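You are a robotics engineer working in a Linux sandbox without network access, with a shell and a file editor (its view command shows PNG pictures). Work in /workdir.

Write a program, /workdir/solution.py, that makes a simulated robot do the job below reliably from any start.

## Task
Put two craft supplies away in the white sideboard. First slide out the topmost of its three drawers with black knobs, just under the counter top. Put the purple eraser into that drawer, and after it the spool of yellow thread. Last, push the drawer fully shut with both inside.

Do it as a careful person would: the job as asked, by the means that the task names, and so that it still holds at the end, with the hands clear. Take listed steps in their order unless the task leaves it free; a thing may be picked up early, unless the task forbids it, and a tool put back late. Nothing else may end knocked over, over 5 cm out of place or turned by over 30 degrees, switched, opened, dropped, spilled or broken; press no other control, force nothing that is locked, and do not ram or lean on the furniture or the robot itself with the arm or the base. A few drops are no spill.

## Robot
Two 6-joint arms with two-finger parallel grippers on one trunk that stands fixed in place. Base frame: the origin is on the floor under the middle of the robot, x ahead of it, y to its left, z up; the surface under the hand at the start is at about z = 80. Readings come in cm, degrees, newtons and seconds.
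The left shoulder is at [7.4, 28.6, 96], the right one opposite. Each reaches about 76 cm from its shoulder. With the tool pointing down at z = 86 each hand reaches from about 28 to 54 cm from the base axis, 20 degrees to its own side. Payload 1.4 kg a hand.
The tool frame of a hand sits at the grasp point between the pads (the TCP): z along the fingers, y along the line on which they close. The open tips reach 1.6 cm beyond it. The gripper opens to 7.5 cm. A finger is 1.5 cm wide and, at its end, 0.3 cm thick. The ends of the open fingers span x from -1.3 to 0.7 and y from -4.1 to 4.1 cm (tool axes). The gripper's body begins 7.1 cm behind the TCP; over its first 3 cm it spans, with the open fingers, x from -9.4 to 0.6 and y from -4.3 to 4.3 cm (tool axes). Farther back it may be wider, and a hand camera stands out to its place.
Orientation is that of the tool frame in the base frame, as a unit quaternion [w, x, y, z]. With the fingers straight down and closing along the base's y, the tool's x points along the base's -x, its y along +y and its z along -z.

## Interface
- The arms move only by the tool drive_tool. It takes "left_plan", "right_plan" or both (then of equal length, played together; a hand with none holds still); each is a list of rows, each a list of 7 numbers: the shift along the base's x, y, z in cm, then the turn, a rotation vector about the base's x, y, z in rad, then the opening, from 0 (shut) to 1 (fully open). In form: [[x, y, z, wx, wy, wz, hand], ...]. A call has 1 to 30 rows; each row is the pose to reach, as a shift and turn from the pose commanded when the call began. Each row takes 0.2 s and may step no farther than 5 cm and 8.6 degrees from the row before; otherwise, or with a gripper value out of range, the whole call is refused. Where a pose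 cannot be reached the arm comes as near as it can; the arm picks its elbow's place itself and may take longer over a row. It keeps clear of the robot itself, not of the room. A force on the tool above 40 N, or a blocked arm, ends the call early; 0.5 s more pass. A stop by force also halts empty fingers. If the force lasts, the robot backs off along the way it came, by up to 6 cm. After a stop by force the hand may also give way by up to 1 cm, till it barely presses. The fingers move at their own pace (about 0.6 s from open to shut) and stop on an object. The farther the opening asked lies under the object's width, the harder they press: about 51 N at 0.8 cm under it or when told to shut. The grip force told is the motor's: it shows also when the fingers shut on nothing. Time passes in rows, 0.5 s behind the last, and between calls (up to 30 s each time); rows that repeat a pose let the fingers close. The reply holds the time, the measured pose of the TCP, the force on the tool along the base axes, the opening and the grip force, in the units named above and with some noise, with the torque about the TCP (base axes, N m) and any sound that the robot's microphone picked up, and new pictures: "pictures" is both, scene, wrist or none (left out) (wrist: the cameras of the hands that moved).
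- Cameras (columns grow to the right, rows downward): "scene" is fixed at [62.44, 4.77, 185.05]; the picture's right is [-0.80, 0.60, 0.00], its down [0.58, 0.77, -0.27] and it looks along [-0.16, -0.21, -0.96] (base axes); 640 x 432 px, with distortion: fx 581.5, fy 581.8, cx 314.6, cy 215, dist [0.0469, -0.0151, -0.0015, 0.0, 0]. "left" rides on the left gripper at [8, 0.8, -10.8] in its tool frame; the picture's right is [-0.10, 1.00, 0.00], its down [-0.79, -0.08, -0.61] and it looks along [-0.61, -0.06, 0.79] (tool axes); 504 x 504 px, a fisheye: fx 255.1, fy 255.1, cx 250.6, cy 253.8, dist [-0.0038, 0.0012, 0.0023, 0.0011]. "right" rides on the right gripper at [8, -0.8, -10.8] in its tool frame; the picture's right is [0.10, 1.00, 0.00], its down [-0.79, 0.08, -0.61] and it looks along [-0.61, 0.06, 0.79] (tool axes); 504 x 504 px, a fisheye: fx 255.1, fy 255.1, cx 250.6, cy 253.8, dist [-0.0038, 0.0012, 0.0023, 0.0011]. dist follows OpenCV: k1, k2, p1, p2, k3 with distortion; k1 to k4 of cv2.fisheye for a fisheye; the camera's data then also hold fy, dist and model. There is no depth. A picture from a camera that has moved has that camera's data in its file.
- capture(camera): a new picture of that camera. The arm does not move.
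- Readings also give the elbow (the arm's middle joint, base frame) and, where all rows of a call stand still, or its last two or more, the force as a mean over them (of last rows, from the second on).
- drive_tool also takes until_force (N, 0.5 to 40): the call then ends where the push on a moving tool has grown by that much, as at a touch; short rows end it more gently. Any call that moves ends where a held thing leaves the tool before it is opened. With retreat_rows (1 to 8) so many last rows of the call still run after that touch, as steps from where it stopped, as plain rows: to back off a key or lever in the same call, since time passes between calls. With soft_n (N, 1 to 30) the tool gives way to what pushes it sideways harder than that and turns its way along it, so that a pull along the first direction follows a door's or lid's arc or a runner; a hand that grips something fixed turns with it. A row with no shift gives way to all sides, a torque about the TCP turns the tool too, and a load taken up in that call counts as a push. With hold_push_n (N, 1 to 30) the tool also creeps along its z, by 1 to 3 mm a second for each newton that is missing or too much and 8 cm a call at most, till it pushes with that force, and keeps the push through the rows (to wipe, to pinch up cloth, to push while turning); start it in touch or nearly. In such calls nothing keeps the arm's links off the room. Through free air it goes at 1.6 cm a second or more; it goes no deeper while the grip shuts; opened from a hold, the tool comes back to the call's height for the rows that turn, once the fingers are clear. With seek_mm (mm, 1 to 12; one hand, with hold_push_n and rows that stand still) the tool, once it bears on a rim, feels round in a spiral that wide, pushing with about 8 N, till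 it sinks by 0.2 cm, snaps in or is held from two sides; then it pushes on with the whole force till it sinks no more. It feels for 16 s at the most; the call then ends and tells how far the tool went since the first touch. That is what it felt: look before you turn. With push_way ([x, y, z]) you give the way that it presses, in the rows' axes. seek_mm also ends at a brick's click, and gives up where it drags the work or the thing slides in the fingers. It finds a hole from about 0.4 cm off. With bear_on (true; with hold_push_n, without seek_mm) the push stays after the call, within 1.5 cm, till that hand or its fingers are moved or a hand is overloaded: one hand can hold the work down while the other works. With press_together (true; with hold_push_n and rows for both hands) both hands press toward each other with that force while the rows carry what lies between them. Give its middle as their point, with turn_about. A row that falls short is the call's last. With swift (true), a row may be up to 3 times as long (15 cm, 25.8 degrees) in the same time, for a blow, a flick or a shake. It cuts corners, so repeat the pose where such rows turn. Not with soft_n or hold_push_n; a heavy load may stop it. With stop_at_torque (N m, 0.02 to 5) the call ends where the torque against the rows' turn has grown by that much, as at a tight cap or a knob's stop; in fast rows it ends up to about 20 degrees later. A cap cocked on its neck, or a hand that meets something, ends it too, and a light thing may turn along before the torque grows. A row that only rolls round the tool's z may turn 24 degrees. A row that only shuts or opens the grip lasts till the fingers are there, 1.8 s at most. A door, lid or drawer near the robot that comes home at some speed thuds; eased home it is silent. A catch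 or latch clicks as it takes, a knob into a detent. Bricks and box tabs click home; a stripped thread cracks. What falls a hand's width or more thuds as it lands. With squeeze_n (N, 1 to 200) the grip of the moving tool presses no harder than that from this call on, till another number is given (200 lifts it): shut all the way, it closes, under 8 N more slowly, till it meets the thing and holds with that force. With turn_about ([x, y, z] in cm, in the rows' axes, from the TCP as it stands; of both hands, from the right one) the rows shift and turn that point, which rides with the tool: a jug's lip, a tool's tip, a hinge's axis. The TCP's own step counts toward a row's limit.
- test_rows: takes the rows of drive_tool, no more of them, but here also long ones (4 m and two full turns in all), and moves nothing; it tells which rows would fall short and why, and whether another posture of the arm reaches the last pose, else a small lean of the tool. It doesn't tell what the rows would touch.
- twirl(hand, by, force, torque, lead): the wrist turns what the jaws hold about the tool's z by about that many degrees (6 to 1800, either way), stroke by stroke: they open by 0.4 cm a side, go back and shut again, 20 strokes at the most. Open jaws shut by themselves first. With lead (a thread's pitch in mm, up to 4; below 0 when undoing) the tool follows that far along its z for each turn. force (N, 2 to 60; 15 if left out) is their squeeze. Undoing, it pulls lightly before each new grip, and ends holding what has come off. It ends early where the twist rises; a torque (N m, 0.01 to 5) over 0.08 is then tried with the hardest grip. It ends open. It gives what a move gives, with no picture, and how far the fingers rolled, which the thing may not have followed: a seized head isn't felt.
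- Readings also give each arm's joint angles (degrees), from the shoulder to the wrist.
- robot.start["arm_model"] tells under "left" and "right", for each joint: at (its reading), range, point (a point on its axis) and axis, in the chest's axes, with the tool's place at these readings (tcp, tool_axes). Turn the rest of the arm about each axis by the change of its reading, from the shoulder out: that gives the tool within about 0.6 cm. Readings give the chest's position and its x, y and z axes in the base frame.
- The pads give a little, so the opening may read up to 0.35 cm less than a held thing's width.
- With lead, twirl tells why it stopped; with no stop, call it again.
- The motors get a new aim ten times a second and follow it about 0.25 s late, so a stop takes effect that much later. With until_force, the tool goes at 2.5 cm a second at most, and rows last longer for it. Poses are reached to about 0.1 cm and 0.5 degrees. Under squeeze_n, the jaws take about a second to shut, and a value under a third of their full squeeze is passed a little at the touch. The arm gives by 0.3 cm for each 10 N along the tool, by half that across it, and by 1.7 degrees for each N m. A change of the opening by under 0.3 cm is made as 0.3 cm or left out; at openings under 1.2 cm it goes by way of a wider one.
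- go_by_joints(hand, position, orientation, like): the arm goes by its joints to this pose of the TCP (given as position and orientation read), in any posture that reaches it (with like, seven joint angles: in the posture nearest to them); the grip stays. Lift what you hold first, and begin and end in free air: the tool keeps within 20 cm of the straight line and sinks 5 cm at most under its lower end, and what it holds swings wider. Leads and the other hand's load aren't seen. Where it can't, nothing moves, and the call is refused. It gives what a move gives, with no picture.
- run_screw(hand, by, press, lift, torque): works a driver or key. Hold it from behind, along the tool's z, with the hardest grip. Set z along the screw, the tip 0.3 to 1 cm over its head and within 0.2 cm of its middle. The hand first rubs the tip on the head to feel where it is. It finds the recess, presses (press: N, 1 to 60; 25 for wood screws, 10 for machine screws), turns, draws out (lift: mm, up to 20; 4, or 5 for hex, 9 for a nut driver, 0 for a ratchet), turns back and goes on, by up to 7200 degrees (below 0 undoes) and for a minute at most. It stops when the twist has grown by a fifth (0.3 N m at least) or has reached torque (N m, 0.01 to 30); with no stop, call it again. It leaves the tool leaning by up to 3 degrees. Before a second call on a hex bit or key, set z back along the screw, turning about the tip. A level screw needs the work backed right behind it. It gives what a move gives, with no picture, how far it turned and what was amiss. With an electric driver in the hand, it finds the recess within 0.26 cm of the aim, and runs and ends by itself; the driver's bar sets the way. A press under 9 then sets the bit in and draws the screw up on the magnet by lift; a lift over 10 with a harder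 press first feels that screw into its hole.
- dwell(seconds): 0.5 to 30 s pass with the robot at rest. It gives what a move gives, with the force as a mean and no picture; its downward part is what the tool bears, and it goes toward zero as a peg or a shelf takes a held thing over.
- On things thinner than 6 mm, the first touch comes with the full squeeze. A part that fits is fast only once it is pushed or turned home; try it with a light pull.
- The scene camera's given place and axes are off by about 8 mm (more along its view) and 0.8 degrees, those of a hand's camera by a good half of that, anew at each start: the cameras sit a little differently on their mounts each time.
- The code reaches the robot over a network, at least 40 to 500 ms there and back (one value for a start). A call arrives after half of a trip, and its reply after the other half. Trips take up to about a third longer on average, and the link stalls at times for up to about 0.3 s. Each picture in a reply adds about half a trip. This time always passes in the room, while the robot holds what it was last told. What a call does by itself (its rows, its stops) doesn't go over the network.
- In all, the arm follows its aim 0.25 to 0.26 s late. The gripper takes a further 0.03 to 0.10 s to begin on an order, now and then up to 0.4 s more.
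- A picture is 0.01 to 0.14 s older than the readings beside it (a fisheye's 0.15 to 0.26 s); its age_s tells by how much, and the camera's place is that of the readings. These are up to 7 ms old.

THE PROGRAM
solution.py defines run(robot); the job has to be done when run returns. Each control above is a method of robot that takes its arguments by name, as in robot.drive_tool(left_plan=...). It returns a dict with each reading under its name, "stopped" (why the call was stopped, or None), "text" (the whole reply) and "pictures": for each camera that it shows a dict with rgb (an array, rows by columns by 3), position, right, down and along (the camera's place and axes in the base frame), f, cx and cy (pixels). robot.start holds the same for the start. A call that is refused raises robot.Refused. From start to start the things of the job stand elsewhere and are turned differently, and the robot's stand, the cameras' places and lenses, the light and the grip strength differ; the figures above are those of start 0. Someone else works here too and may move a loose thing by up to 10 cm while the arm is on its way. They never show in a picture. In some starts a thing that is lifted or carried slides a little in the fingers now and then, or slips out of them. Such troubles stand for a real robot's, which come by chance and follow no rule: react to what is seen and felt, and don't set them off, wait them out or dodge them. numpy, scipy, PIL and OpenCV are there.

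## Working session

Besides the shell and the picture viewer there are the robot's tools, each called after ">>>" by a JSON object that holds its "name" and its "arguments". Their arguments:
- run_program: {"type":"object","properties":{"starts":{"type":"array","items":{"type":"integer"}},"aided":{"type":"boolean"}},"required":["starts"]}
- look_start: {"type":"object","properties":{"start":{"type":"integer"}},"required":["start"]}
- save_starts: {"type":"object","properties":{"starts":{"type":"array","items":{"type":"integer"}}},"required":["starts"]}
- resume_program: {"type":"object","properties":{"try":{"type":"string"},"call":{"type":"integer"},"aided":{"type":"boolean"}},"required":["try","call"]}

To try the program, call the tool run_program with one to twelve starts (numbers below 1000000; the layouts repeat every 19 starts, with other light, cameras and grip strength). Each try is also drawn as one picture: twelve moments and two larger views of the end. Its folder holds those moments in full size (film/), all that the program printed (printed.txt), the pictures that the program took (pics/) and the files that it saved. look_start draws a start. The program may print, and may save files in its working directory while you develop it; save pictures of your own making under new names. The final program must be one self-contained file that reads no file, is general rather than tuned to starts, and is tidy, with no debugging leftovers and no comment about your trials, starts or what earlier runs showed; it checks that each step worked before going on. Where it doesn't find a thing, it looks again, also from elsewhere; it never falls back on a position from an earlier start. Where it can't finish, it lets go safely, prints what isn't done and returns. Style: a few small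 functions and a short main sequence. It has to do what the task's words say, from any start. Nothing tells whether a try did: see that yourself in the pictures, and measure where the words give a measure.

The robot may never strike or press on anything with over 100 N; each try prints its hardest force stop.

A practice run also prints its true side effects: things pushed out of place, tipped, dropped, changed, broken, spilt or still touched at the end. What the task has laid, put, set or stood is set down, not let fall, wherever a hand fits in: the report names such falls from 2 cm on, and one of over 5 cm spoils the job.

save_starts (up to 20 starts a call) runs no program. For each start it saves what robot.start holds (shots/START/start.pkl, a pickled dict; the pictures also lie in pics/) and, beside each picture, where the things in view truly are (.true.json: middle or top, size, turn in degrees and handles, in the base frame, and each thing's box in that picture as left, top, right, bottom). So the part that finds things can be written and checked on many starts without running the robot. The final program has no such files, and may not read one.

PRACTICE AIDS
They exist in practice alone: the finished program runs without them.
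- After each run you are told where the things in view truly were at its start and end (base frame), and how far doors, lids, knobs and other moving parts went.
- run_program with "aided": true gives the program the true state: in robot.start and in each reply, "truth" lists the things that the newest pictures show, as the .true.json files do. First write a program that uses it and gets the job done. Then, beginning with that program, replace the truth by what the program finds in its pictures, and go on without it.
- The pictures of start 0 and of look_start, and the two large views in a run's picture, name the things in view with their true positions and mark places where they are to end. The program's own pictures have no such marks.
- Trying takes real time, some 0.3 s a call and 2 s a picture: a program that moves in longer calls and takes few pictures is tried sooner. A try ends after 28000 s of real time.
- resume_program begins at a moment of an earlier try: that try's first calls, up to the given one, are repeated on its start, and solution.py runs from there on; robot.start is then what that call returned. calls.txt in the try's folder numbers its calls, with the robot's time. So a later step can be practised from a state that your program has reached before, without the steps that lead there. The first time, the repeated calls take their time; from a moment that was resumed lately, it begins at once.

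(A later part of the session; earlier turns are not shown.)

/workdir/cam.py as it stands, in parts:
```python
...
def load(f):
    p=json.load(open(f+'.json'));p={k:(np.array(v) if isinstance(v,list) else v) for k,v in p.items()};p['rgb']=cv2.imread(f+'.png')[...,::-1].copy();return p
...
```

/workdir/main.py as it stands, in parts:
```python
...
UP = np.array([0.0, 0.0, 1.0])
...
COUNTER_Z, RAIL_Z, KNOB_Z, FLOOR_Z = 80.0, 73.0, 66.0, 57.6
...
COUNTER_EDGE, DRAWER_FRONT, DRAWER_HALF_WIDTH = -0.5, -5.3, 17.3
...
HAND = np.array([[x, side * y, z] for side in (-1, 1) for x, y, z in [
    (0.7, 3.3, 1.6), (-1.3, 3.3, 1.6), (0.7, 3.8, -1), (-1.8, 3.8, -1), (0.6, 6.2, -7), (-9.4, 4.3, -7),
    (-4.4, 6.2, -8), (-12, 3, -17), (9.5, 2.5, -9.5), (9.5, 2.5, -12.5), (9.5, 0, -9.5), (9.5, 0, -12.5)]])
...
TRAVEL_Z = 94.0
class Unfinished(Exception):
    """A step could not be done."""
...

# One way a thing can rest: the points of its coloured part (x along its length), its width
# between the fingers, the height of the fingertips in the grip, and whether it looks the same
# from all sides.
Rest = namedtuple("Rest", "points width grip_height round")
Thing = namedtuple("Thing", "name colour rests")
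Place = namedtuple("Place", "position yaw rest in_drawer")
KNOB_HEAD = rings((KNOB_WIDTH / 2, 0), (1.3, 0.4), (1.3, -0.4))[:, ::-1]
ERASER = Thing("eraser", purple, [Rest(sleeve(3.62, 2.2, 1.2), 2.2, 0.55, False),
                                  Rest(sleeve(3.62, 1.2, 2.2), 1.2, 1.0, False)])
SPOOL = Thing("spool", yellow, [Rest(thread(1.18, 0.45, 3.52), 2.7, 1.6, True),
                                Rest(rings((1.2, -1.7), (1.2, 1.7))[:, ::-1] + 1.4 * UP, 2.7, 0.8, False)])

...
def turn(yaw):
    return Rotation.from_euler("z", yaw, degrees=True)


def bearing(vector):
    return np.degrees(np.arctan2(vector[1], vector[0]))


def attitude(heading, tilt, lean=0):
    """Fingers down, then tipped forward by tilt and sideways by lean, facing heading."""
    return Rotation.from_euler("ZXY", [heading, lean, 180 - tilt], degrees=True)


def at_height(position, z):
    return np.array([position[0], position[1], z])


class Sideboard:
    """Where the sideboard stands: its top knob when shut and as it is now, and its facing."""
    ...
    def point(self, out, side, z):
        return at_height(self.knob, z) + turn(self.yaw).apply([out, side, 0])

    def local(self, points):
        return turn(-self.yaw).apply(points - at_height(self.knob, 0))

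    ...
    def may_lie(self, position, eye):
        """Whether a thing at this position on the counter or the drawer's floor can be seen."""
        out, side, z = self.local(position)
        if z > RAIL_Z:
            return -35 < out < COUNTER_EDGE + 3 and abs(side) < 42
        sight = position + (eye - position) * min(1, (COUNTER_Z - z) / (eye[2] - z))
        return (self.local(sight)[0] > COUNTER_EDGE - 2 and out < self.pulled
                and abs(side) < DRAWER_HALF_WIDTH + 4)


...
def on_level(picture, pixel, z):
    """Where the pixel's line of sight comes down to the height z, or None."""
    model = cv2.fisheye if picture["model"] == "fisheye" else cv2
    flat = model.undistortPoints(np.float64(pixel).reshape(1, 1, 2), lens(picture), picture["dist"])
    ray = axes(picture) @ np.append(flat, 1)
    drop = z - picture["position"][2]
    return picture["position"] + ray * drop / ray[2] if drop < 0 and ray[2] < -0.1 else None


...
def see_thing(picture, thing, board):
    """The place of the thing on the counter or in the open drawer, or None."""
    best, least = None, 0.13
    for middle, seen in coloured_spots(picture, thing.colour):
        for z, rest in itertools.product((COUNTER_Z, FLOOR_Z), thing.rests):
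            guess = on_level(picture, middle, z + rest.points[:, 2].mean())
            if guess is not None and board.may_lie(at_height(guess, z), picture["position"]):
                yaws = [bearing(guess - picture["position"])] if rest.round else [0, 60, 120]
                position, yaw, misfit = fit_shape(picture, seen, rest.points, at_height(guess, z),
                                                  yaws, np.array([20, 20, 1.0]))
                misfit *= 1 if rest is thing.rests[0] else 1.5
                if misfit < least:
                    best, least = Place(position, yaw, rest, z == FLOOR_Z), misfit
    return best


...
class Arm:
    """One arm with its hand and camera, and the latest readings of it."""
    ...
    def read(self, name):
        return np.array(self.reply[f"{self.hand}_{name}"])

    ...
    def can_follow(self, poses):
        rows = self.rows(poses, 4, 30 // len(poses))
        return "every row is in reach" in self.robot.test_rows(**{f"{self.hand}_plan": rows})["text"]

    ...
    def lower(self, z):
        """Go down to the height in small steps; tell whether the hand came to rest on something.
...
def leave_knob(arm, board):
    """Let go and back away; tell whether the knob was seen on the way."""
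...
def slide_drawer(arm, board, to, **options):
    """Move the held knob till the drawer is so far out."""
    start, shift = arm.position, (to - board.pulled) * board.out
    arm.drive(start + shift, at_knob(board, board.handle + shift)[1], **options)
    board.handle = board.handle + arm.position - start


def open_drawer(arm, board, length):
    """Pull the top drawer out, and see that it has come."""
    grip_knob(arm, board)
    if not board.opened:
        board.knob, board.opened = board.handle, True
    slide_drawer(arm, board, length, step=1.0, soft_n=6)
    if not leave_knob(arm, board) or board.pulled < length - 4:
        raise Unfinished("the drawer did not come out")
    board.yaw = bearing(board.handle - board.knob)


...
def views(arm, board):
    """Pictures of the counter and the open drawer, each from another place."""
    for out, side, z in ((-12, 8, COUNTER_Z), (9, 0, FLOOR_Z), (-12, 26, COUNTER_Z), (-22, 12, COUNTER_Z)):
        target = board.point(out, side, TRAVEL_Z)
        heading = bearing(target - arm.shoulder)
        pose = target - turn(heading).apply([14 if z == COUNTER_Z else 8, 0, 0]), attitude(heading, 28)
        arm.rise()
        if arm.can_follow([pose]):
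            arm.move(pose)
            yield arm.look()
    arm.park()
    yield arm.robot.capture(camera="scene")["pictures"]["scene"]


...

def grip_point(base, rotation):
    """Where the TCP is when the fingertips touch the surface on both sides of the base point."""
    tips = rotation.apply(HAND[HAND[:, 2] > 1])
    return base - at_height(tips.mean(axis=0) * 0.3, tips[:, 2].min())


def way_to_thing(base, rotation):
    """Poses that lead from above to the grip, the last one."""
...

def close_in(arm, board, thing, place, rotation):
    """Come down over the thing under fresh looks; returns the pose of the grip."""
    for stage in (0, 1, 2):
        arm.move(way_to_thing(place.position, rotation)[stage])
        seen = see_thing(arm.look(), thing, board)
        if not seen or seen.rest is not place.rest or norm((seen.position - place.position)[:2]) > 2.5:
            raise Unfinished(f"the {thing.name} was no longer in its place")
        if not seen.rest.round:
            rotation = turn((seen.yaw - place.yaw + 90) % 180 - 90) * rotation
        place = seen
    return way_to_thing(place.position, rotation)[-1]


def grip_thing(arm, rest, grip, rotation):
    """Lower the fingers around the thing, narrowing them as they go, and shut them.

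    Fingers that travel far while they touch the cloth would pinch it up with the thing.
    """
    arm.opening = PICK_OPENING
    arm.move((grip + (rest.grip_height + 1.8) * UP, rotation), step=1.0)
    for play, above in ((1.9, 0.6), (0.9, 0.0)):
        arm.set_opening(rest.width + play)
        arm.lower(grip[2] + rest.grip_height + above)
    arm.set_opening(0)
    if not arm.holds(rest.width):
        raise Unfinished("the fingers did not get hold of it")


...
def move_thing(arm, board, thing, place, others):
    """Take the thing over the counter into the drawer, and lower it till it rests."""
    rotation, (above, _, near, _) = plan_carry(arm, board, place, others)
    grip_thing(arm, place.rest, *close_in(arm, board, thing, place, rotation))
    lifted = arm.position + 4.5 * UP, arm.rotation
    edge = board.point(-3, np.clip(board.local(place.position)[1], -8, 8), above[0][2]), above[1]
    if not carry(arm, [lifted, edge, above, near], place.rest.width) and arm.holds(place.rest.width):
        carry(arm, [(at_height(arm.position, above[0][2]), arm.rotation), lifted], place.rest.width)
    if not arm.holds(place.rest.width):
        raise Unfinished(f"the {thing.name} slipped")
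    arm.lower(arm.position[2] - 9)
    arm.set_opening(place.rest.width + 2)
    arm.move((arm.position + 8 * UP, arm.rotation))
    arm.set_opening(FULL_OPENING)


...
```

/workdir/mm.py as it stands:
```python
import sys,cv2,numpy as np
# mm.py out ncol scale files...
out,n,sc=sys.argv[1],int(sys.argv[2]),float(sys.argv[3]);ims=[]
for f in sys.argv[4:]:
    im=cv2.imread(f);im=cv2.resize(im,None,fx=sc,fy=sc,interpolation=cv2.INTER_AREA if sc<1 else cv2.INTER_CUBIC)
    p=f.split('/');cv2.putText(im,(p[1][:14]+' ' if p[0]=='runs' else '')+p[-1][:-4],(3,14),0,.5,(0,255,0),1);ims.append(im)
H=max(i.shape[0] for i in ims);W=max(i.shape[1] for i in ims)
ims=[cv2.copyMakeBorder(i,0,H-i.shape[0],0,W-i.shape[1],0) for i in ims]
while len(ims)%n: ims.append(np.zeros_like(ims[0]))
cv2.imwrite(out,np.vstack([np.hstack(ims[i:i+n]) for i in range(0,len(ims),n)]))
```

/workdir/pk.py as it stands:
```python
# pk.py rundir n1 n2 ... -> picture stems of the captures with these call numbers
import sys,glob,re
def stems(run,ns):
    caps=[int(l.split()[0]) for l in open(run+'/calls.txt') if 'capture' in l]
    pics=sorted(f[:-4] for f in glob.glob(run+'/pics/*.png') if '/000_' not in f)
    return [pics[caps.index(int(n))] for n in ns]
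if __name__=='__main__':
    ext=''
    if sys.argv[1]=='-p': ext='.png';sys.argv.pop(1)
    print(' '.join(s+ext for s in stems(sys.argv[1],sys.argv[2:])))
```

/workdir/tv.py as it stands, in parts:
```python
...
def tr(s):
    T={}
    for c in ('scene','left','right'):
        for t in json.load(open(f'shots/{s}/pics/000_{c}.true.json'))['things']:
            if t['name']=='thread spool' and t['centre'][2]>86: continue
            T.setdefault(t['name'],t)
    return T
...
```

>>> {"name": "run_program", "arguments": {"starts": [30,32,36,23,25], "aided": true}}

```text
start 30: the program ran to its end; ended at 196 s after 127 calls; force stops 0; side effects: none; picture: runs/018_start30/film.png
truly, at the start (base frame, cm): top sideboard drawer middle [70.4, -20.9, 62.7], slid to 0.0 (shut 0.0, open 40.8); eraser middle [55.9, -29.2, 80.6], turned -11.0 degrees; thread spool middle [60.0, -18.5, 82.2], turned -158.0 degrees; teaspoon middle [46.7, -35.4, 80.7], turned -45.0 degrees; red patch middle [58.3, -23.0, 80.0], its own corners [[62.2, -8.4, 80.0], [43.3, -24.8, 80.0], [54.5, -37.6, 80.0], [73.3, -21.2, 80.0]], 100% lying open; heart pattern middle [28.6, -54.1, 80.0], its own corners [[31.1, -36.1, 80.0], [10.8, -57.8, 80.0], [26.2, -72.1, 80.0], [46.4, -50.4, 80.0]], 100% lying open; bead bowl middle [63.6, -45.3, 82.6], turned -135.0 degrees; lint roller middle [53.4, -51.3, 82.6], turned -45.0 degrees
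truly, at the end (base frame, cm): top sideboard drawer middle [70.4, -20.9, 62.7], slid to -0.0 (shut 0.0, open 40.8); press dial middle [70.8, -1.5, 85.0], turned to 0.0 degrees (shut 0.0, open 270.0); heart pattern middle [28.6, -54.1, 80.0], its own corners [[31.1, -36.1, 80.0], [10.8, -57.8, 80.0], [26.2, -72.1, 80.0], [46.4, -50.4, 80.0]], 100% lying open; red patch middle [58.3, -23.0, 80.0], its own corners [[62.2, -8.4, 80.0], [43.3, -24.8, 80.0], [54.5, -37.6, 80.0], [73.3, -21.2, 80.0]], 100% lying open; press power key middle [75.9, 2.6, 83.2], slid to -0.0 (shut 0.0, open 0.2); teaspoon middle [46.7, -35.4, 80.7], turned -45.0 degrees; lint roller middle [53.4, -51.3, 82.6], turned -45.0 degrees; button middle [51.8, -71.5, 87.2], turned -135.0 degrees; bead bowl middle [63.6, -45.3, 82.6], turned -135.0 degrees; thread spool middle [44.5, -78.6, 89.2], turned -135.0 degrees; pot lid middle [51.4, -72.2, 83.0], turned -135.0 degrees; heat press middle [96.0, 0.9, 86.7], turned -135.0 degrees
truly, parts that move: top sideboard drawer slides from 0 (shut) to 408 (open) mm: 0 at the start, 0 to 249.2 on the way, -0 at the end; small buttons drawer slides from 0 (shut) to 90 (open) mm: 0 at the start, 0 to 0 on the way, 0 at the end; press dial turns from 0 (shut) to 270 (open) degrees: 0 at the start, 0 to 0 on the way, 0 at the end; press power key slides from 0 (shut) to 2 (open) mm: -0 at the start, -0 to -0 on the way, -0 at the end; middle sideboard drawer slides from 0 (shut) to 408 (open) mm: 0 at the start, 0 to 0 on the way, 0 at the end

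start 32: the program ran to its end; ended at 237 s after 147 calls; force stops 0; side effects: none; picture: runs/018_start32/film.png
truly, at the start (base frame, cm): top sideboard drawer middle [66.9, -31.5, 62.7], slid to 0.0 (shut 0.0, open 40.8); eraser middle [44.5, -32.2, 80.6], turned 143.0 degrees; thread spool middle [61.2, -36.5, 82.2], turned -45.0 degrees; teaspoon middle [43.1, -46.0, 80.7], turned -45.0 degrees; red patch middle [54.8, -33.6, 80.0], its own corners [[58.7, -19.0, 80.0], [39.8, -35.4, 80.0], [50.9, -48.2, 80.0], [69.8, -31.8, 80.0]], 100% lying open; heart pattern middle [25.1, -64.7, 80.0], its own corners [[27.6, -46.7, 80.0], [7.3, -68.4, 80.0], [22.7, -82.7, 80.0], [42.9, -61.0, 80.0]], 100% lying open; bead bowl middle [60.1, -55.9, 82.6], turned -135.0 degrees; lint roller middle [49.9, -61.9, 82.6], turned -45.0 degrees; press dial middle [67.3, -12.1, 85.0], turned to 0.0 degrees (shut 0.0, open 270.0)
truly, at the end (base frame, cm): top sideboard drawer middle [66.9, -31.5, 62.7], slid to 0.0 (shut 0.0, open 40.8); thread spool middle [70.1, -23.0, 59.7], turned 7.0 degrees; press dial middle [67.3, -12.1, 85.0], turned to 0.0 degrees (shut 0.0, open 270.0); red patch middle [54.8, -33.6, 80.0], its own corners [[58.7, -19.0, 80.0], [39.8, -35.4, 80.0], [50.9, -48.2, 80.0], [69.8, -31.8, 80.0]], 100% lying open; press power key middle [72.3, -8.0, 83.2], slid to -0.0 (shut 0.0, open 0.2); teaspoon middle [43.1, -46.0, 80.7], turned -45.0 degrees; heat press middle [92.5, -9.7, 86.7], turned -135.0 degrees
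truly, parts that move: top sideboard drawer slides from 0 (shut) to 408 (open) mm: 0 at the start, 0 to 247.7 on the way, 0 at the end; press dial turns from 0 (shut) to 270 (open) degrees: 0 at the start, 0 to 0 on the way, 0 at the end; press power key slides from 0 (shut) to 2 (open) mm: -0 at the start, -0 to -0 on the way, -0 at the end; middle sideboard drawer slides from 0 (shut) to 408 (open) mm: 0 at the start, 0 to 0 on the way, 0 at the end; left sideboard door turns from 0 (shut) to 108 (open) degrees: 0 at the start, 0 to 0 on the way, 0 at the end
open_drawer: the drawer did not come out

start 36: the program ran to its end; ended at 217 s after 124 calls; force stops 0; side effects: none; picture: runs/018_start36/film.png
truly, at the start (base frame, cm): top sideboard drawer middle [70.4, -20.9, 62.7], slid to 0.0 (shut 0.0, open 40.8); eraser middle [51.5, -24.6, 80.6], turned 5.0 degrees; thread spool middle [65.7, -20.6, 82.2], turned 23.0 degrees; teaspoon middle [46.7, -35.3, 80.7], turned -45.0 degrees; red patch middle [58.3, -23.0, 80.0], its own corners [[62.2, -8.4, 80.0], [43.3, -24.8, 80.0], [54.5, -37.6, 80.0], [73.4, -21.2, 80.0]], 100% lying open; heart pattern middle [28.6, -54.1, 80.0], its own corners [[31.1, -36.1, 80.0], [10.8, -57.8, 80.0], [26.2, -72.1, 80.0], [46.5, -50.4, 80.0]], 100% lying open; bead bowl middle [63.6, -45.2, 82.6], turned -135.0 degrees; lint roller middle [53.4, -51.3, 82.6], turned -45.0 degrees
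truly, at the end (base frame, cm): top sideboard drawer middle [70.4, -20.9, 62.7], slid to -0.0 (shut 0.0, open 40.8); press dial middle [70.8, -1.5, 85.0], turned to 0.0 degrees (shut 0.0, open 270.0); heart pattern middle [28.6, -54.1, 80.0], its own corners [[31.1, -36.1, 80.0], [10.8, -57.8, 80.0], [26.2, -72.1, 80.0], [46.5, -50.4, 80.0]], 100% lying open; press power key middle [75.9, 2.6, 83.2], slid to -0.0 (shut 0.0, open 0.2); red patch middle [58.3, -23.0, 80.0], its own corners [[62.2, -8.4, 80.0], [43.3, -24.8, 80.0], [54.5, -37.6, 80.0], [73.4, -21.2, 80.0]], 100% lying open; teaspoon middle [46.7, -35.3, 80.7], turned -45.0 degrees; lint roller middle [53.4, -51.3, 82.6], turned -45.0 degrees; button middle [51.8, -71.5, 87.2], turned -135.0 degrees; button middle [49.0, -74.3, 87.2], turned -95.0 degrees; bead bowl middle [63.6, -45.2, 82.6], turned -135.0 degrees; thread spool middle [44.5, -78.6, 89.2], turned -135.0 degrees; pot lid middle [51.4, -72.2, 83.0], turned -135.0 degrees; heat press middle [96.0, 0.9, 86.7], turned -135.0 degrees; small buttons drawer middle [52.5, -75.0, 88.5], slid to 0.0 (shut 0.0, open 9.0)
truly, parts that move: top sideboard drawer slides from 0 (shut) to 408 (open) mm: 0 at the start, 0 to 251.6 on the way, -0 at the end; small buttons drawer slides from 0 (shut) to 90 (open) mm: 0 at the start, 0 to 0 on the way, 0 at the end; press dial turns from 0 (shut) to 270 (open) degrees: 0 at the start, 0 to 0 on the way, 0 at the end; press power key slides from 0 (shut) to 2 (open) mm: -0 at the start, -0 to -0 on the way, -0 at the end; middle sideboard drawer slides from 0 (shut) to 408 (open) mm: 0 at the start, 0 to 0 on the way, 0 at the end

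start 23: the program ran to its end; ended at 180 s after 135 calls; force stops 0; side effects: none; picture: runs/018_start23/film.png
truly, at the start (base frame, cm): top sideboard drawer middle [63.4, -42.1, 62.7], slid to 0.0 (shut 0.0, open 40.8); eraser middle [50.8, -40.2, 80.6], turned 52.0 degrees; thread spool middle [60.7, -36.8, 82.2], turned 115.0 degrees; red patch middle [51.3, -44.2, 80.0], its own corners [[55.1, -29.6, 80.0], [36.3, -46.0, 80.0], [47.4, -58.8, 80.0], [66.3, -42.4, 80.0]], 100% lying open; teaspoon middle [39.6, -56.6, 80.7], turned -45.0 degrees; press dial middle [63.7, -22.7, 85.0], turned to 0.0 degrees (shut 0.0, open 270.0)
truly, at the end (base frame, cm): top sideboard drawer middle [63.4, -42.1, 62.7], slid to 0.0 (shut 0.0, open 40.8); thread spool middle [67.8, -33.8, 59.7], turned 168.0 degrees; press dial middle [63.7, -22.7, 85.0], turned to 0.0 degrees (shut 0.0, open 270.0); red patch middle [51.2, -44.1, 80.0], its own corners [[55.1, -29.5, 80.0], [36.2, -45.8, 80.0], [47.2, -58.7, 80.0], [66.2, -42.4, 80.0]], 100% lying open; press power key middle [68.8, -18.6, 83.2], slid to -0.0 (shut 0.0, open 0.2); teaspoon middle [39.6, -56.6, 80.7], turned -45.0 degrees; heat press middle [88.9, -20.3, 86.7], turned -135.0 degrees
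truly, parts that move: top sideboard drawer slides from 0 (shut) to 408 (open) mm: 0 at the start, 0 to 238.8 on the way, 0 at the end; press dial turns from 0 (shut) to 270 (open) degrees: 0 at the start, 0 to 0 on the way, 0 at the end; press power key slides from 0 (shut) to 2 (open) mm: -0 at the start, -0 to -0 on the way, -0 at the end; middle sideboard drawer slides from 0 (shut) to 408 (open) mm: 0 at the start, 0 to 0 on the way, 0 at the end; left sideboard door turns from 0 (shut) to 108 (open) degrees: 0 at the start, 0 to 0 on the way, 0 at the end

start 25: the program ran to its end; ended at 182 s after 129 calls; force stops 0; side effects: none; picture: runs/018_start25/film.png
truly, at the start (base frame, cm): top sideboard drawer middle [70.4, -20.9, 62.7], slid to 0.0 (shut 0.0, open 40.8); eraser middle [54.2, -24.2, 80.6], turned -96.0 degrees; thread spool middle [59.0, -15.8, 82.2], turned -72.0 degrees; heart pattern middle [28.6, -54.1, 80.0], its own corners [[31.1, -36.1, 80.0], [10.8, -57.8, 80.0], [26.2, -72.1, 80.0], [46.5, -50.4, 80.0]], 100% lying open; teaspoon middle [46.7, -35.3, 80.7], turned -45.0 degrees; thread spool middle [44.5, -78.6, 89.2], turned -135.0 degrees; lint roller middle [53.4, -51.3, 82.6], turned -45.0 degrees; button middle [51.8, -71.5, 87.2], turned -135.0 degrees; pot lid middle [51.4, -72.2, 83.0], turned -135.0 degrees; small buttons drawer middle [52.5, -75.0, 88.5], slid to 0.0 (shut 0.0, open 9.0); small thread drawer middle [45.3, -82.2, 88.5], slid to 0.0 (shut 0.0, open 9.0); thread spool middle [43.9, -83.6, 89.2], turned -85.0 degrees; trimmings box middle [49.2, -78.8, 86.4], turned -135.0 degrees; small stones drawer middle [52.5, -75.0, 82.2], slid to 0.0 (shut 0.0, open 9.0); small spares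 drawer middle [45.3, -82.2, 82.2], slid to 0.0 (shut 0.0, open 9.0); pot lid middle [53.5, -77.7, 83.0], turned -135.0 degrees
truly, at the end (base frame, cm): top sideboard drawer middle [70.4, -20.9, 62.7], slid to -0.0 (shut 0.0, open 40.8); press dial middle [70.8, -1.5, 85.0], turned to 0.0 degrees (shut 0.0, open 270.0); heart pattern middle [28.6, -54.1, 80.0], its own corners [[31.1, -36.1, 80.0], [10.8, -57.8, 80.0], [26.2, -72.1, 80.0], [46.5, -50.4, 80.0]], 100% lying open; red patch middle [58.3, -23.0, 80.0], its own corners [[62.2, -8.4, 80.0], [43.3, -24.8, 80.0], [54.5, -37.6, 80.0], [73.3, -21.2, 80.0]], 100% lying open; press power key middle [75.9, 2.6, 83.2], slid to -0.0 (shut 0.0, open 0.2); teaspoon middle [46.7, -35.3, 80.7], turned -45.0 degrees; lint roller middle [53.4, -51.3, 82.6], turned -45.0 degrees; thread spool middle [44.5, -78.6, 89.2], turned -135.0 degrees; bead bowl middle [63.6, -45.2, 82.6], turned -135.0 degrees; pot lid middle [51.4, -72.2, 83.0], turned -135.0 degrees; heat press middle [96.0, 0.9, 86.7], turned -135.0 degrees; small buttons drawer middle [52.5, -75.0, 88.5], slid to 0.0 (shut 0.0, open 9.0)
truly, parts that move: top sideboard drawer slides from 0 (shut) to 408 (open) mm: 0 at the start, 0 to 255.9 on the way, -0 at the end; small buttons drawer slides from 0 (shut) to 90 (open) mm: 0 at the start, 0 to 0 on the way, 0 at the end; small thread drawer slides from 0 (shut) to 90 (open) mm: 0 at the start, 0 to 0 on the way, 0 at the end; small stones drawer slides from 0 (shut) to 90 (open) mm: 0 at the start, 0 to 0 on the way, 0 at the end; small spares drawer slides from 0 (shut) to 90 (open) mm: 0 at the start, 0 to 0 on the way, 0 at the end; press dial turns from 0 (shut) to 270 (open) degrees: 0 at the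 start, 0 to 0 on the way, 0 at the end; press power key slides from 0 (shut) to 2 (open) mm: -0 at the start, -0 to -0 on the way, -0 at the end; middle sideboard drawer slides from 0 (shut) to 408 (open) mm: 0 at the start, 0 to 0 on the way, 0 at the end
```

```bash
cd /workdir && cp main.py tmp/main_v5.py && sed -n '/see_sideboard/,/>> stow/p' runs/018_start32/log.txt | grep -v "^>>\|^<<\|mount" | sed 's/ er\[.*//' | cut -c1-200 | head -48
```

```text
   see_sideboard = B([ 54.11 -19.43  66.  ] h[ 54.11 -19.43  66.  ] y135.0 p0.00) 0.2s
  7 l t8.8 n5 d[-5.23 -7.89  0.06] -> [29.76, 8.75, 96.09] F[1.5, -0.6, 1.5] op7.51/0  
  8 capture left
   see_sideboard = B([ 53.62 -19.83  66.  ] h[ 53.62 -19.83  66.  ] y134.6 p0.00) 0.2s
  9 l t11.3 n2 d[0. 0. 0.] -> [29.68, 8.63, 96.1] F[-0.3, 2.6, 0.1] op7.51/0  
 10 l t15.1 n15 d[-4.68 33.37  3.9 ] -> [25.01, 41.67, 99.87] F[-2.1, -2.6, -1.2] op7.51/0  
   plan_pull = [right,27] 0.3s
 12 r t19.6 n16 d[21.86 29.22 -8.01] -> [46.78, -12.8, 92.15] F[-3.9, -3.9, -0.8] op7.51/0  
 13 r t22.6 n11 d[  0.25   0.05 -19.15] -> [47.06, -12.8, 73.07] F[-1.8, -2.4, 2.5] op7.51/0  
 14 capture right
   see_knob = [ 52.87 -18.27  64.45] 0.1s
 15 r t25.6 n9 d[ 3.55 -3.2  -7.62] -> [50.61, -15.82, 65.67] F[-2.3, -1.6, 3.2] op7.51/0  
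 16 capture right
   see_knob = [ 53.67 -18.42  64.71] 0.1s
 17 r t28.5 n8 d[ 2.57 -2.1  -0.96] -> [53.33, -17.86, 64.76] F[-3.5, -1.0, 2.9] op7.51/0  
 18 r t30.1 n2 d[0. 0. 0.] -> [53.24, -17.97, 64.72] F[-4.9, -2.8, 4.0] op3.4/59  
 19 r t36.7 n29 d[-19.03  19.15   0.  ] -> [36.35, -1.71, 65.32] F[2.6, -6.7, 2.0] op3.4/59 {'soft_n': 6} 
 20 r t38.3 n2 d[0. 0. 0.] -> [34.29, 0.88, 64.55] F[-1.7, -1.5, 2.8] op7.45/0  
 21 r t39.5 n2 d[ 0.24 -0.77  1.76] -> [34.12, 0.13, 65.4] F[1.6, 3.7, -3.3] op7.45/0  
 22 capture right
   see_knob = [37.73 -2.94 65.22] 0.0s
 23 r t41.5 n4 d[ 0.41 -0.02  6.91] -> [34.68, 0.38, 72.35] F[1.4, 3.3, -2.7] op7.45/0  
 24 r t44.1 n9 d[-0.15 -0.27 19.65] -> [34.72, -0.09, 92.03] F[-0.4, -0.3, -1.8] op7.45/0  
 25 r t45.5 n4 d[-2.49  2.51  4.85] -> [33.55, 1.11, 95.36] F[1.5, 2.8, 0.8] op7.45/0   right hand out of reach, approached as far as the arm can: row 2 (row 2: joint 4 at its end (1 is at the shoulde
 26 r t47.5 n2 d[0. 0. 0.] -> [33.42, 1.31, 95.35] F[0.4, 0.3, 1.2] op7.45/0  
 27 r t48.9 n3 d[ 2.06 -1.98 -3.35] -> [35.27, -0.39, 91.42] F[3.4, 6.7, 1.5] op7.45/0  
 28 r t51.9 n11 d[  0.21  -0.28 -19.2 ] -> [35.39, -0.92, 72.71] F[-2.1, -4.7, 2.3] op7.45/0  
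 29 capture right
   see_knob = [36.18 -2.31 65.45] 0.0s
 30 r t54.5 n7 d[-1.46  0.88 -6.26] -> [34.07, -0.03, 66.56] F[-1.1, -4.0, 2.3] op7.45/0  
 31 capture right
   see_knob = [37.15 -2.59 65.22] 0.0s
 32 r t57.6 n9 d[ 2.58 -2.06 -1.34] -> [36.68, -1.49, 65.28] F[0.3, -0.7, 1.1] op7.45/0  
 33 r t59.9 n3 d[-0.03 -0.6  -0.06] -> [36.55, -3.05, 64.51] F[-0.1, 2.0, -1.5] op7.45/0  
 34 r t61.6 n4 d[0.1  0.96 0.71] -> [36.63, -2.61, 64.88] F[1.2, 4.0, -3.9] op7.45/0  
 35 r t63.0 n3 d[0.02 0.52 0.34] -> [36.63, -2.35, 65.01] F[0.7, 0.1, -2.1] op7.45/0  
 36 r t64.4 n2 d[0. 0. 0.] -> [36.83, -2.11, 65.04] F[0.3, -0.7, 0.2] op3.35/59  
 37 r t66.3 n6 d[-2.91  2.92  0.  ] -> [35.27, -0.65, 65.09] F[3.6, -9.6, 0.2] op3.35/59 {'soft_n': 6} 
 38 r t67.9 n2 d[0. 0. 0.] -> [34.05, 0.96, 65.28] F[1.0, 1.1, -2.5] op7.45/0  
 39 r t69.1 n2 d[-0.72  0.18  0.99] -> [33.06, 0.84, 66.08] F[0.0, -0.9, -1.9] op7.45/0  
 40 capture right
   see_knob = [35.63 -1.05 65.38] 0.0s
 41 r t71.1 n4 d[0.27 0.3  6.19] -> [33.51, 1.53, 72.39] F[2.7, 4.6, -1.8] op7.45/0  
 42 r t73.7 n9 d[-0.18 -0.39 19.61] -> [33.22, 1.4, 91.71] F[-0.4, 0.5, -1.0] op7.45/0  
 43 l t74.8 n2 d[0. 0. 0.] -> [25.01, 41.65, 99.87] F[-1.8, -1.8, -1.0] op7.51/0  
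 44 l t76.0 n2 d[-0.01  0.35  0.13] -> [25.02, 41.9, 99.99] F[-3.9, -2.4, -3.9] op7.51/0  
```

```bash
cd /workdir && cat > mv.py <<'E'
# where the truth shows a thing moving between captures, and the height of things in the grip
import sys,glob,re,numpy as np
for d in sorted(glob.glob('runs/*')):
    if not int(sys.argv[1])<=int(d[5:8])<=int(sys.argv[-1]): continue
    last={};o=[]
    for l in open(d+'/log.txt'):
        if ' capture ' in l:
            for n,v in re.findall(r'(er|th)\[(.*?)\]',l):
                p=np.array(eval(v))
                if n in last and np.linalg.norm(p-last[n])>0.9 and not(p[2]<65 and last[n][2]>75): o.append(f'{l.split()[0]}:{n}{last[n].tolist()}->{p.tolist()}')
                last[n]=p
    z=[round(float(re.search(r'to \[.*?([\d.]+) *\] =',l).group(1)),1) for l in open(d+'/log.txt') if re.match(r'\s+lower 5',l)]
    print(d[5:],z,{k:v[2] for k,v in last.items()},*o)
E
python mv.py 15 18 | sed 's/np.float64//g'
```

```text
015_start1 [59.2, 60.2] {'er': (58.1), 'th': (59.7)} 54:er[48.0, -24.3, 80.6]->[45.4, -24.8, 80.6] 54:th[61.4, -30.6, 82.2]->[59.1, -30.3, 82.2] 161:er[44.0, -7.3, 58.1]->[61.8, -25.1, 58.1] 161:th[48.1, -3.1, 59.7]->[65.9, -20.9, 59.7]
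015_start2 [59.4, 60.5] {'er': (58.1), 'th': (59.7)} 54:er[51.1, -22.7, 80.6]->[50.5, -26.0, 80.6] 159:er[50.3, -1.0, 58.1]->[67.7, -18.5, 58.1] 159:th[56.0, 5.2, 59.7]->[73.5, -12.2, 59.7]
015_start3 [59.4, 60.1] {'er': (58.1), 'th': (59.7)} 126:er[51.8, 0.9, 58.1]->[69.2, -16.5, 58.1] 126:th[56.0, 5.1, 59.7]->[73.4, -12.3, 59.7]
015_start5 [60.3, 61.2] {'er': (58.1), 'th': (59.7)} 116:er[56.0, 3.9, 58.1]->[73.5, -13.7, 58.1] 116:th[51.9, 0.1, 59.7]->[69.5, -17.5, 59.7]
016_start2 [59.5, 60.3] {'er': (58.1), 'th': (59.7)} 126:er[49.9, -1.0, 58.1]->[67.4, -18.5, 58.1] 126:th[55.7, 5.0, 59.7]->[73.2, -12.4, 59.7]
016_start7 [61.3, 62.1] {'er': (58.1), 'th': (59.7)} 117:er[52.9, 0.4, 58.1]->[70.3, -16.9, 58.1] 117:th[56.0, 5.0, 59.7]->[73.3, -12.3, 59.7]
016_start8 [60.0, 61.1] {'er': (58.1), 'th': (59.7)} 116:er[50.3, -1.2, 58.1]->[67.8, -18.7, 58.1] 116:th[56.0, 4.5, 59.7]->[73.5, -12.9, 59.7]
016_start9 [59.6, 60.8] {'er': (58.1), 'th': (59.7)} 124:er[51.3, -0.5, 58.1]->[69.1, -18.3, 58.1] 124:th[56.7, 4.4, 59.7]->[74.5, -13.4, 59.7]
017_start29 [59.5, 61.7] {'er': (58.1), 'th': (59.0)} 123:er[53.5, 1.7, 58.1]->[71.1, -16.0, 58.1] 123:th[59.0, 7.1, 59.0]->[77.0, -10.9, 59.0]
017_start30 [] {'er': (80.6), 'th': (82.2)}
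017_start31 [60.7, 61.4] {'er': (58.1), 'th': (59.7)} 112:er[52.0, -0.1, 58.1]->[69.9, -18.0, 58.1] 112:th[57.4, 5.2, 59.7]->[75.3, -12.7, 59.7]
017_start32 [] {'er': (80.6), 'th': (82.2)}
017_start33 [59.3, 60.1] {'er': (58.1), 'th': (59.7)} 127:er[49.9, -1.5, 58.1]->[67.3, -18.9, 58.1] 127:th[55.8, 4.7, 59.7]->[73.2, -12.7, 59.7]
017_start34 [59.4, 60.6] {'er': (58.1), 'th': (59.7)} 122:er[51.1, 0.2, 58.1]->[68.9, -17.6, 58.1] 122:th[55.0, 4.2, 59.7]->[72.8, -13.5, 59.7]
017_start35 [59.7, 60.5] {'er': (58.1), 'th': (59.7)} 129:er[49.3, -1.4, 58.1]->[67.0, -19.1, 58.1] 129:th[55.3, 4.6, 59.7]->[73.0, -13.2, 59.7]
017_start36 [] {'er': (80.6), 'th': (82.2)}
018_start23 [59.1, 60.0] {'er': (58.1), 'th': (59.7)} 133:er[46.5, -21.4, 58.1]->[63.4, -38.3, 58.1] 133:th[50.9, -16.9, 59.7]->[67.8, -33.8, 59.7]
018_start25 [59.9, 60.5] {'er': (58.1), 'th': (59.7)} 127:er[49.8, -1.1, 58.1]->[67.9, -19.2, 58.1] 127:th[55.5, 4.4, 59.7]->[73.6, -13.7, 59.7]
018_start30 [59.9, 60.9] {'er': (58.1), 'th': (59.7)} 125:er[51.4, -0.1, 58.1]->[69.0, -17.7, 58.1] 125:th[55.3, 3.8, 59.7]->[72.9, -13.8, 59.7]
018_start32 [59.4, 60.2] {'er': (58.1), 'th': (59.7)} 145:er[47.0, -11.5, 58.1]->[64.5, -29.0, 58.1] 145:th[52.6, -5.4, 59.7]->[70.1, -23.0, 59.7]
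018_start36 [60.3, 61.0] {'er': (58.1), 'th': (59.7)} 122:er[52.0, -0.1, 58.1]->[69.8, -17.9, 58.1] 122:th[56.5, 3.8, 59.7]->[74.2, -14.0, 59.7]
```

```bash
cd /workdir && awk '/>> grip_thing/{n++} n==2' runs/017_start29/log.txt | sed -n '5,24p' | cut -c1-210; python mm.py tmp/a.png 3 0.8 $(python pk.py -p runs/017_start29 $(awk '/>> grip_thing/{n++} n==2' runs/017_start29/log.txt | grep "capture right" | head -2 | awk '{print $1}')) runs/017_start29/film/09*.png
```

```text
 86 r t102.7 n2 d[0. 0. 0.] -> [55.0, -20.1, 83.26] F[-0.1, 0.1, 1.5] op3.59/0  
   lower 82.69377133455276 from [ 55.   -20.1   83.26] z: 83.04 82.74 to [ 55.   -20.12  82.74] = False op 3.59
 89 r t106.0 n2 d[0. 0. 0.] -> [55.04, -20.15, 82.71] F[0.9, 0.5, 2.8] op2.57/50  
<< grip_thing = None
 90 capture right er[53.2, 1.5, 58.1]y46.0 th[54.4, -20.3, 82.2]y24.0
>> carry right [[[ 54.27 -15.63  87.  ],R(h45 t45 l0)],[[56.1   4.49 87.  ],R(h45 t45 l0)],[[56.1   4.49 62.73],R(h45 t45 l0)]] 2.7
 91 r t107.5 n3 d[0.  0.  4.5] -> [54.46, -20.36, 85.76] F[0.2, 0.7, -2.6] op2.57/50  
 92 r t109.3 n6 d[-0.19  4.73  1.24] -> [54.46, -15.45, 88.04] F[-5.1, -0.2, 0.2] op2.57/50  
 93 r t111.9 n10 d[ 1.64 19.94 -1.04] -> [56.12, 4.46, 87.1] F[-5.9, -4.4, -0.4] op2.57/50  
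 94 r t114.8 n11 d[ -0.02   0.03 -24.37] -> [55.97, 4.38, 62.65] F[-6.5, -4.3, 5.5] op2.57/50  
<< carry = True
   lower 53.65 from [55.97  4.38 62.65] z: 62.32 62.11 61.81 61.71 61.70 61.69 to [56.55  4.8  61.69] = True op 2.57
101 r t122.1 n2 d[0. 0. 0.] -> [56.56, 4.77, 61.68] F[-4.9, -4.1, 4.7] op4.67/0  
102 r t123.5 n4 d[0. 0. 8.] -> [56.25, 4.52, 68.39] F[5.3, 2.7, -2.7] op4.67/0  
103 r t125.6 n2 d[0. 0. 0.] -> [56.26, 4.49, 68.35] F[-1.1, 0.8, -0.4] op7.47/0  
104 capture right er[53.5, 1.7, 58.1]y45.0 th[59.0, 7.1, 59.0]y135.0
   see_thing spool = None 0.1s
105 r t128.1 n8 d[ 0.    0.   25.65] -> [56.39, 4.33, 93.01] F[-1.5, -0.6, -1.8] op7.47/0  
107 r t130.6 n9 d[ -9.58 -28.33   0.99] -> [47.12, -23.72, 94.94] F[4.1, -0.1, -0.2] op7.47/0  
108 capture right er[53.5, 1.7, 58.1]y45.0 th[59.0, 7.1, 59.0]y135.0
```

View /workdir/tmp/a.png

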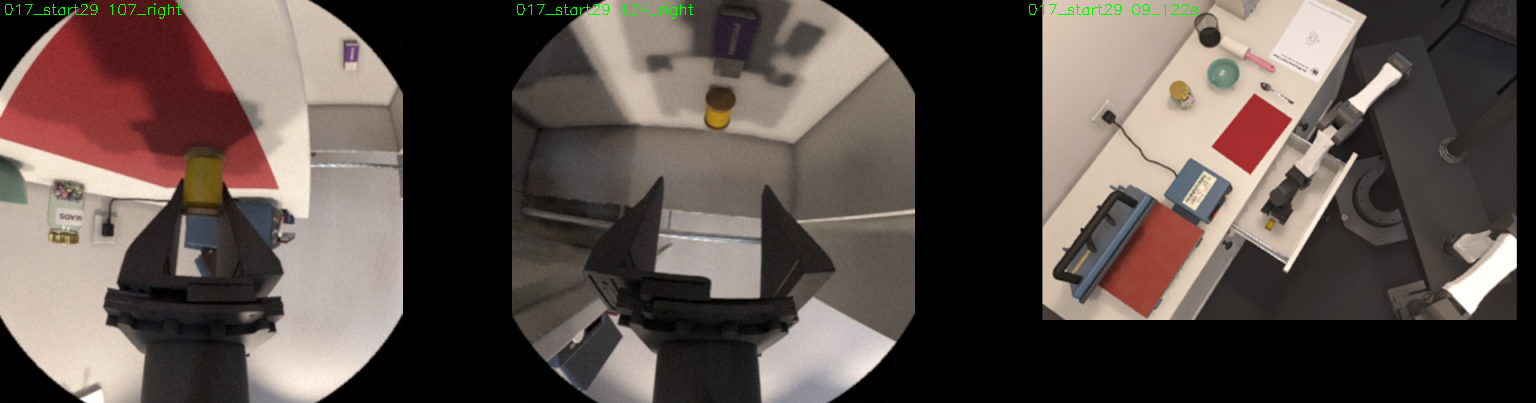

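```bash
cd /workdir && python - <<'E'
s=open('main.py').read()
def rep(a,b):
    global s
    assert s.count(a)==1,(s.count(a),a)
    s=s.replace(a,b)
rep('''# One way a thing can rest: the points of its coloured part (x along its length), its width
# between the fingers, the height of the fingertips in the grip, and whether it looks the same
# from all sides.
Rest = namedtuple("Rest", "points width grip_height round")''','''# One way a thing can rest: the points of its coloured part (x along its length), how far the
# whole may reach from that part's middle, its width between the fingers, the height of the
# fingertips in the grip, and whether it looks the same from all sides.
Rest = namedtuple("Rest", "points half_length width grip_height round")''')
rep('2.2, 0.55, False','4.2, 2.2, 0.55, False');rep('1.2, 1.0, False','4.2, 1.2, 1.0, False')
rep('2.7, 1.6, True','1.4, 2.7, 1.6, True');rep('2.7, 0.8, False','2.2, 2.7, 0.8, False')
rep('''        sight = position + (eye - position) * min(1, (COUNTER_Z - z) / (eye[2] - z))
        return (self.local(sight)[0] > COUNTER_EDGE - 2 and out < self.pulled
''','''        sight = position + (eye - position) * min(1, (COUNTER_Z + 3 - z) / (eye[2] - z))
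        return (self.local(sight)[0] > COUNTER_EDGE + 1 and out < self.pulled
''')
rep('''                misfit *= 1 if rest is thing.rests[0] else 1.5
''','''                misfit *= (1 if rest is thing.rests[0] else 1.5) * (1 if z == COUNTER_Z else 0.5)
''')
rep('''    slide_drawer(arm, board, length, step=1.0, soft_n=6)
    if not leave_knob(arm, board) or board.pulled < length - 4:
''','''    for _ in range(2):
        if board.pulled < length - 3:
            slide_drawer(arm, board, length, step=1.0, soft_n=6)
    if not leave_knob(arm, board) or board.pulled < length - 5:
''')
rep('''    for out, side, z in ((-12, 8, COUNTER_Z), (9, 0, FLOOR_Z), (-12, 26, COUNTER_Z), (-22, 12, COUNTER_Z)):
        target = board.point(out, side, TRAVEL_Z)
        heading = bearing(target - arm.shoulder)
        pose = target - turn(heading).apply([14 if z == COUNTER_Z else 8, 0, 0]), attitude(heading, 28)
''','''    for out, side in ((-12, 8), (9, -5), (-12, 26), (20, 0), (-22, 12)):
        target = board.point(out, side, TRAVEL_Z)
        heading = bearing(target - arm.shoulder)
        pose = target - turn(heading).apply([14, 0, 0]), attitude(heading, 28)
''')
a=s.index('def grip_point(');b=s.index('def close_in(')
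s=s[:a]+'''def way_to_thing(base, rest, rotation):
    """Poses that lead from above to the grip, the last one, of a thing that rests at base."""
    tips = rotation.apply(HAND[HAND[:, 2] > 1])
    ground = base - at_height(0.3 * tips.mean(axis=0), tips[:, 2].min())
    near, along = ground + 3.5 * UP, rotation.apply(UP)
    if base[2] < RAIL_Z:
        way = [at_height(ground, COUNTER_Z + 7), near + 5 * UP]
    else:
        way = [near - 10 * along, near - 5 * along]
    return [(position, rotation) for position in way + [near, ground + rest.grip_height * UP]]


def awkwardness(arm, board, base, rest, rotation, others):
    """What speaks against this grip of a thing at base: little room, little reach left."""
    poses = way_to_thing(base, rest, rotation)
    hand = rotation.apply(HAND) + poses[-1][0]
    room = board.room(hand) if base[2] < RAIL_Z else 9
    for other in others:
        length = np.linspace(-1, 1, 5)[:, None] * [other.rest.half_length, 0, 0]
        body = turn(other.yaw).apply(np.vstack([other.rest.points, length])) + other.position
        room = min(room, cdist(hand, body).min() - 1, cdist([base], body).min() - 1.5)
    stretch = min(arm.stretch(*pose) for pose in poses)
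    if room < -0.5 or stretch < 0:
        return np.inf
    return max(0, 3.5 - room) ** 2 + max(0, 2.5 - stretch) ** 2


def drawer_spots(arm, board, rest, tilt, lean, others):
    """The cost of each spot where a thing can be set down, and the way there; best first."""
    middle = (COUNTER_EDGE + board.pulled + DRAWER_FRONT) / 2
    spots = []
    for out, side, swing in itertools.product((0, -2.5, 2.5), range(-12, 7, 2), (0, -15, 15, 30)):
        base = board.point(middle + out, side, FLOOR_Z)
        rotation = attitude(board.yaw - 90 + swing, tilt, lean)
        cost = awkwardness(arm, board, base, rest, rotation, others)
        cost += abs(swing) / 60 + abs(out) / 10 - side / (20 if board.contents else 2)
        spots.append((cost, way_to_thing(base, rest, rotation)))
    return sorted(spots, key=lambda spot: spot[0])


def plan_carry(arm, board, place, others):
    """The hand's rotation for the grip, and the poses that take the thing into the drawer."""
    if place.rest.round:
        ahead = bearing(place.position - arm.shoulder)
        headings = [(ahead + swing, abs(swing) / 30) for swing in range(-90, 91, 15)]
    else:
        headings = [(place.yaw + flip + skew, (skew / 10) ** 2)
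                    for flip in (0, 180) for skew in range(-30, 31, 10)]
    plans = []
    for tilt, lean in itertools.product((12, 20, 27, 33, 39, 45), (0, -8, 8)):
        spots = drawer_spots(arm, board, place.rest, tilt, lean, others)[:3]
        for heading, cost in headings:
            rotation = attitude(heading, tilt, lean)
            cost += awkwardness(arm, board, place.position, place.rest, rotation, others)
            cost += abs(lean) / 2 + abs(tilt - 25) / 12
            plans += [(cost + more, rotation, way) for more, way in spots if cost + more < np.inf]
    for _, rotation, way_down in sorted(plans, key=lambda plan: plan[0])[:60]:
        way_in = way_to_thing(place.position, place.rest, rotation)
        if arm.can_follow(way_in + [way_in[1], way_down[0], way_down[-1]]):
            return rotation, way_down
    raise Unfinished("it lies out of reach")


'''+s[b:]
rep('way_to_thing(place.position, rotation)[stage]','way_to_thing(place.position, place.rest, rotation)[stage]')
rep('way_to_thing(place.position, rotation)[-1]','way_to_thing(place.position, place.rest, rotation)[-1]')
rep('(grip + (rest.grip_height + 1.8) * UP, rotation)','(grip + 1.8 * UP, rotation)')
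rep('arm.lower(grip[2] + rest.grip_height + above)','arm.lower(grip[2] + above)')
rep('''    lifted = arm.position + 4.5 * UP, arm.rotation
    edge = board.point(-3, np.clip(board.local(place.position)[1], -8, 8), above[0][2]), above[1]
''','''    alone = all(other.in_drawer for other in others)
    lifted = arm.position + (4.5 if alone else 8.5) * UP, arm.rotation
    edge = board.point(-3, np.clip(board.local(place.position)[1], -8, 8), lifted[0][2]), above[1]
''')
open('main.py','w').write(s)
E
cat > t8.py <<'E'
# offline plans for all layouts
import numpy as np,main as M,pickle,time,kin
from tv import tr
class R:
    def __init__(s,d): s.start=d
for s in range(19):
    d=pickle.load(open(f'shots/{s}/start.pkl','rb'));T=tr(s);K=np.array(T['top sideboard drawer']['handles'][0])
    a=M.Arm(R(d),'right');a.can_follow=lambda poses:True
    B=M.Sideboard(K,135);B.handle=K+24.5*B.out
    e=M.Place(M.at_height(T['eraser']['centre'],80),T['eraser']['yaw'],M.ERASER.rests[0],False)
    p=M.Place(M.at_height(T['thread spool']['centre'],80),0,M.SPOOL.rests[0],False)
    o=[];t=time.time()
    def f(r): v=r.as_euler('ZXY',degrees=True);return 'h%.0f t%.0f l%.0f'%(v[0],(360-v[2])%360-180,v[1])
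    r,w=M.plan_carry(a,B,e,[p]);b=M.at_height(w[-1][0],57.6);o+=[f(r),B.local(b)[:2].round(),'st%.1f'%a.stretch(*w[-1])]
    B.contents=[M.Place(b+M.turn(45).apply([1.2,0,0]),45,e.rest,True)]
    r,w=M.plan_carry(a,B,p,B.contents);b=w[-1][0];o+=['|',f(r),B.local(b)[:2].round(),f(w[-1][1]),'st%.1f'%a.stretch(*w[-1]),'room%.1f'%B.room(w[-1][1].apply(M.HAND)+b)]
    print(s,*o,'%.1fs'%(time.time()-t))
E
python t8.py
```

```text
0 h-42 t27 l0 [9. 0.] st5.4 | h15 t45 l0 [  9. -10.] h30 t45 l0 st2.0 room2.4 0.8s
1 h91 t12 l0 [9. 2.] st10.8 | h-1 t27 l0 [ 9. -8.] h45 t27 l0 st7.5 room3.7 0.8s
2 h14 t27 l0 [9. 0.] st5.4 | h13 t45 l0 [  9. -10.] h30 t45 l0 st2.0 room2.4 0.7s
3 h-32 t33 l-0 [ 9. -2.] st5.6 | h12 t45 l0 [  7. -10.] h30 t45 l0 st1.6 room2.1 0.7s
4 h52 t12 l0 [9. 2.] st15.6 | h-7 t27 l0 [ 9. -8.] h45 t27 l0 st12.8 room3.6 0.7s
5 h35 t39 l0 [ 9. -2.] st2.7 | h16 t27 l0 [12.  2.] h45 t27 l0 st3.2 room0.9 0.7s
6 h74 t27 l0 [9. 0.] st5.4 | h15 t45 l0 [  9. -10.] h30 t45 l0 st2.0 room2.4 0.8s
7 h-51 t27 l0 [9. 0.] st5.4 | h21 t45 l0 [  9. -10.] h30 t45 l0 st2.0 room2.4 0.8s
8 h96 t27 l0 [9. 0.] st5.4 | h5 t45 l0 [  9. -10.] h30 t45 l0 st2.0 room2.4 0.8s
9 h3 t27 l0 [9. 0.] st5.4 | h15 t45 l0 [  9. -10.] h30 t45 l0 st2.0 room2.4 0.7s
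10 h51 t33 l0 [ 9. -2.] st5.6 | h11 t45 l0 [  7. -10.] h30 t45 l0 st1.6 room2.1 0.8s
11 h-11 t27 l0 [9. 0.] st5.4 | h12 t45 l0 [  9. -10.] h30 t45 l0 st2.0 room2.4 0.8s
12 h-52 t27 l0 [9. 0.] st5.4 | h6 t45 l0 [  9. -10.] h30 t45 l0 st2.0 room2.4 0.8s
13 h143 t12 l0 [9. 2.] st9.4 | h-7 t27 l0 [ 9. -8.] h45 t27 l0 st6.2 room3.7 0.8s
14 h22 t27 l0 [9. 0.] st5.4 | h6 t45 l0 [  9. -10.] h30 t45 l0 st2.0 room2.4 0.8s
15 h67 t27 l0 [9. 0.] st5.4 | h8 t45 l0 [  9. -10.] h30 t45 l0 st2.0 room2.4 0.7s
16 h21 t27 l0 [9. 0.] st5.4 | h8 t45 l0 [  9. -10.] h30 t45 l0 st2.0 room2.4 0.8s
17 h5 t27 l0 [9. 0.] st5.4 | h9 t45 l0 [  9. -10.] h30 t45 l0 st2.0 room2.4 0.8s
18 h14 t12 l0 [9. 2.] st15.6 | h-18 t27 l0 [ 9. -8.] h45 t27 l0 st12.8 room3.6 0.8s
```

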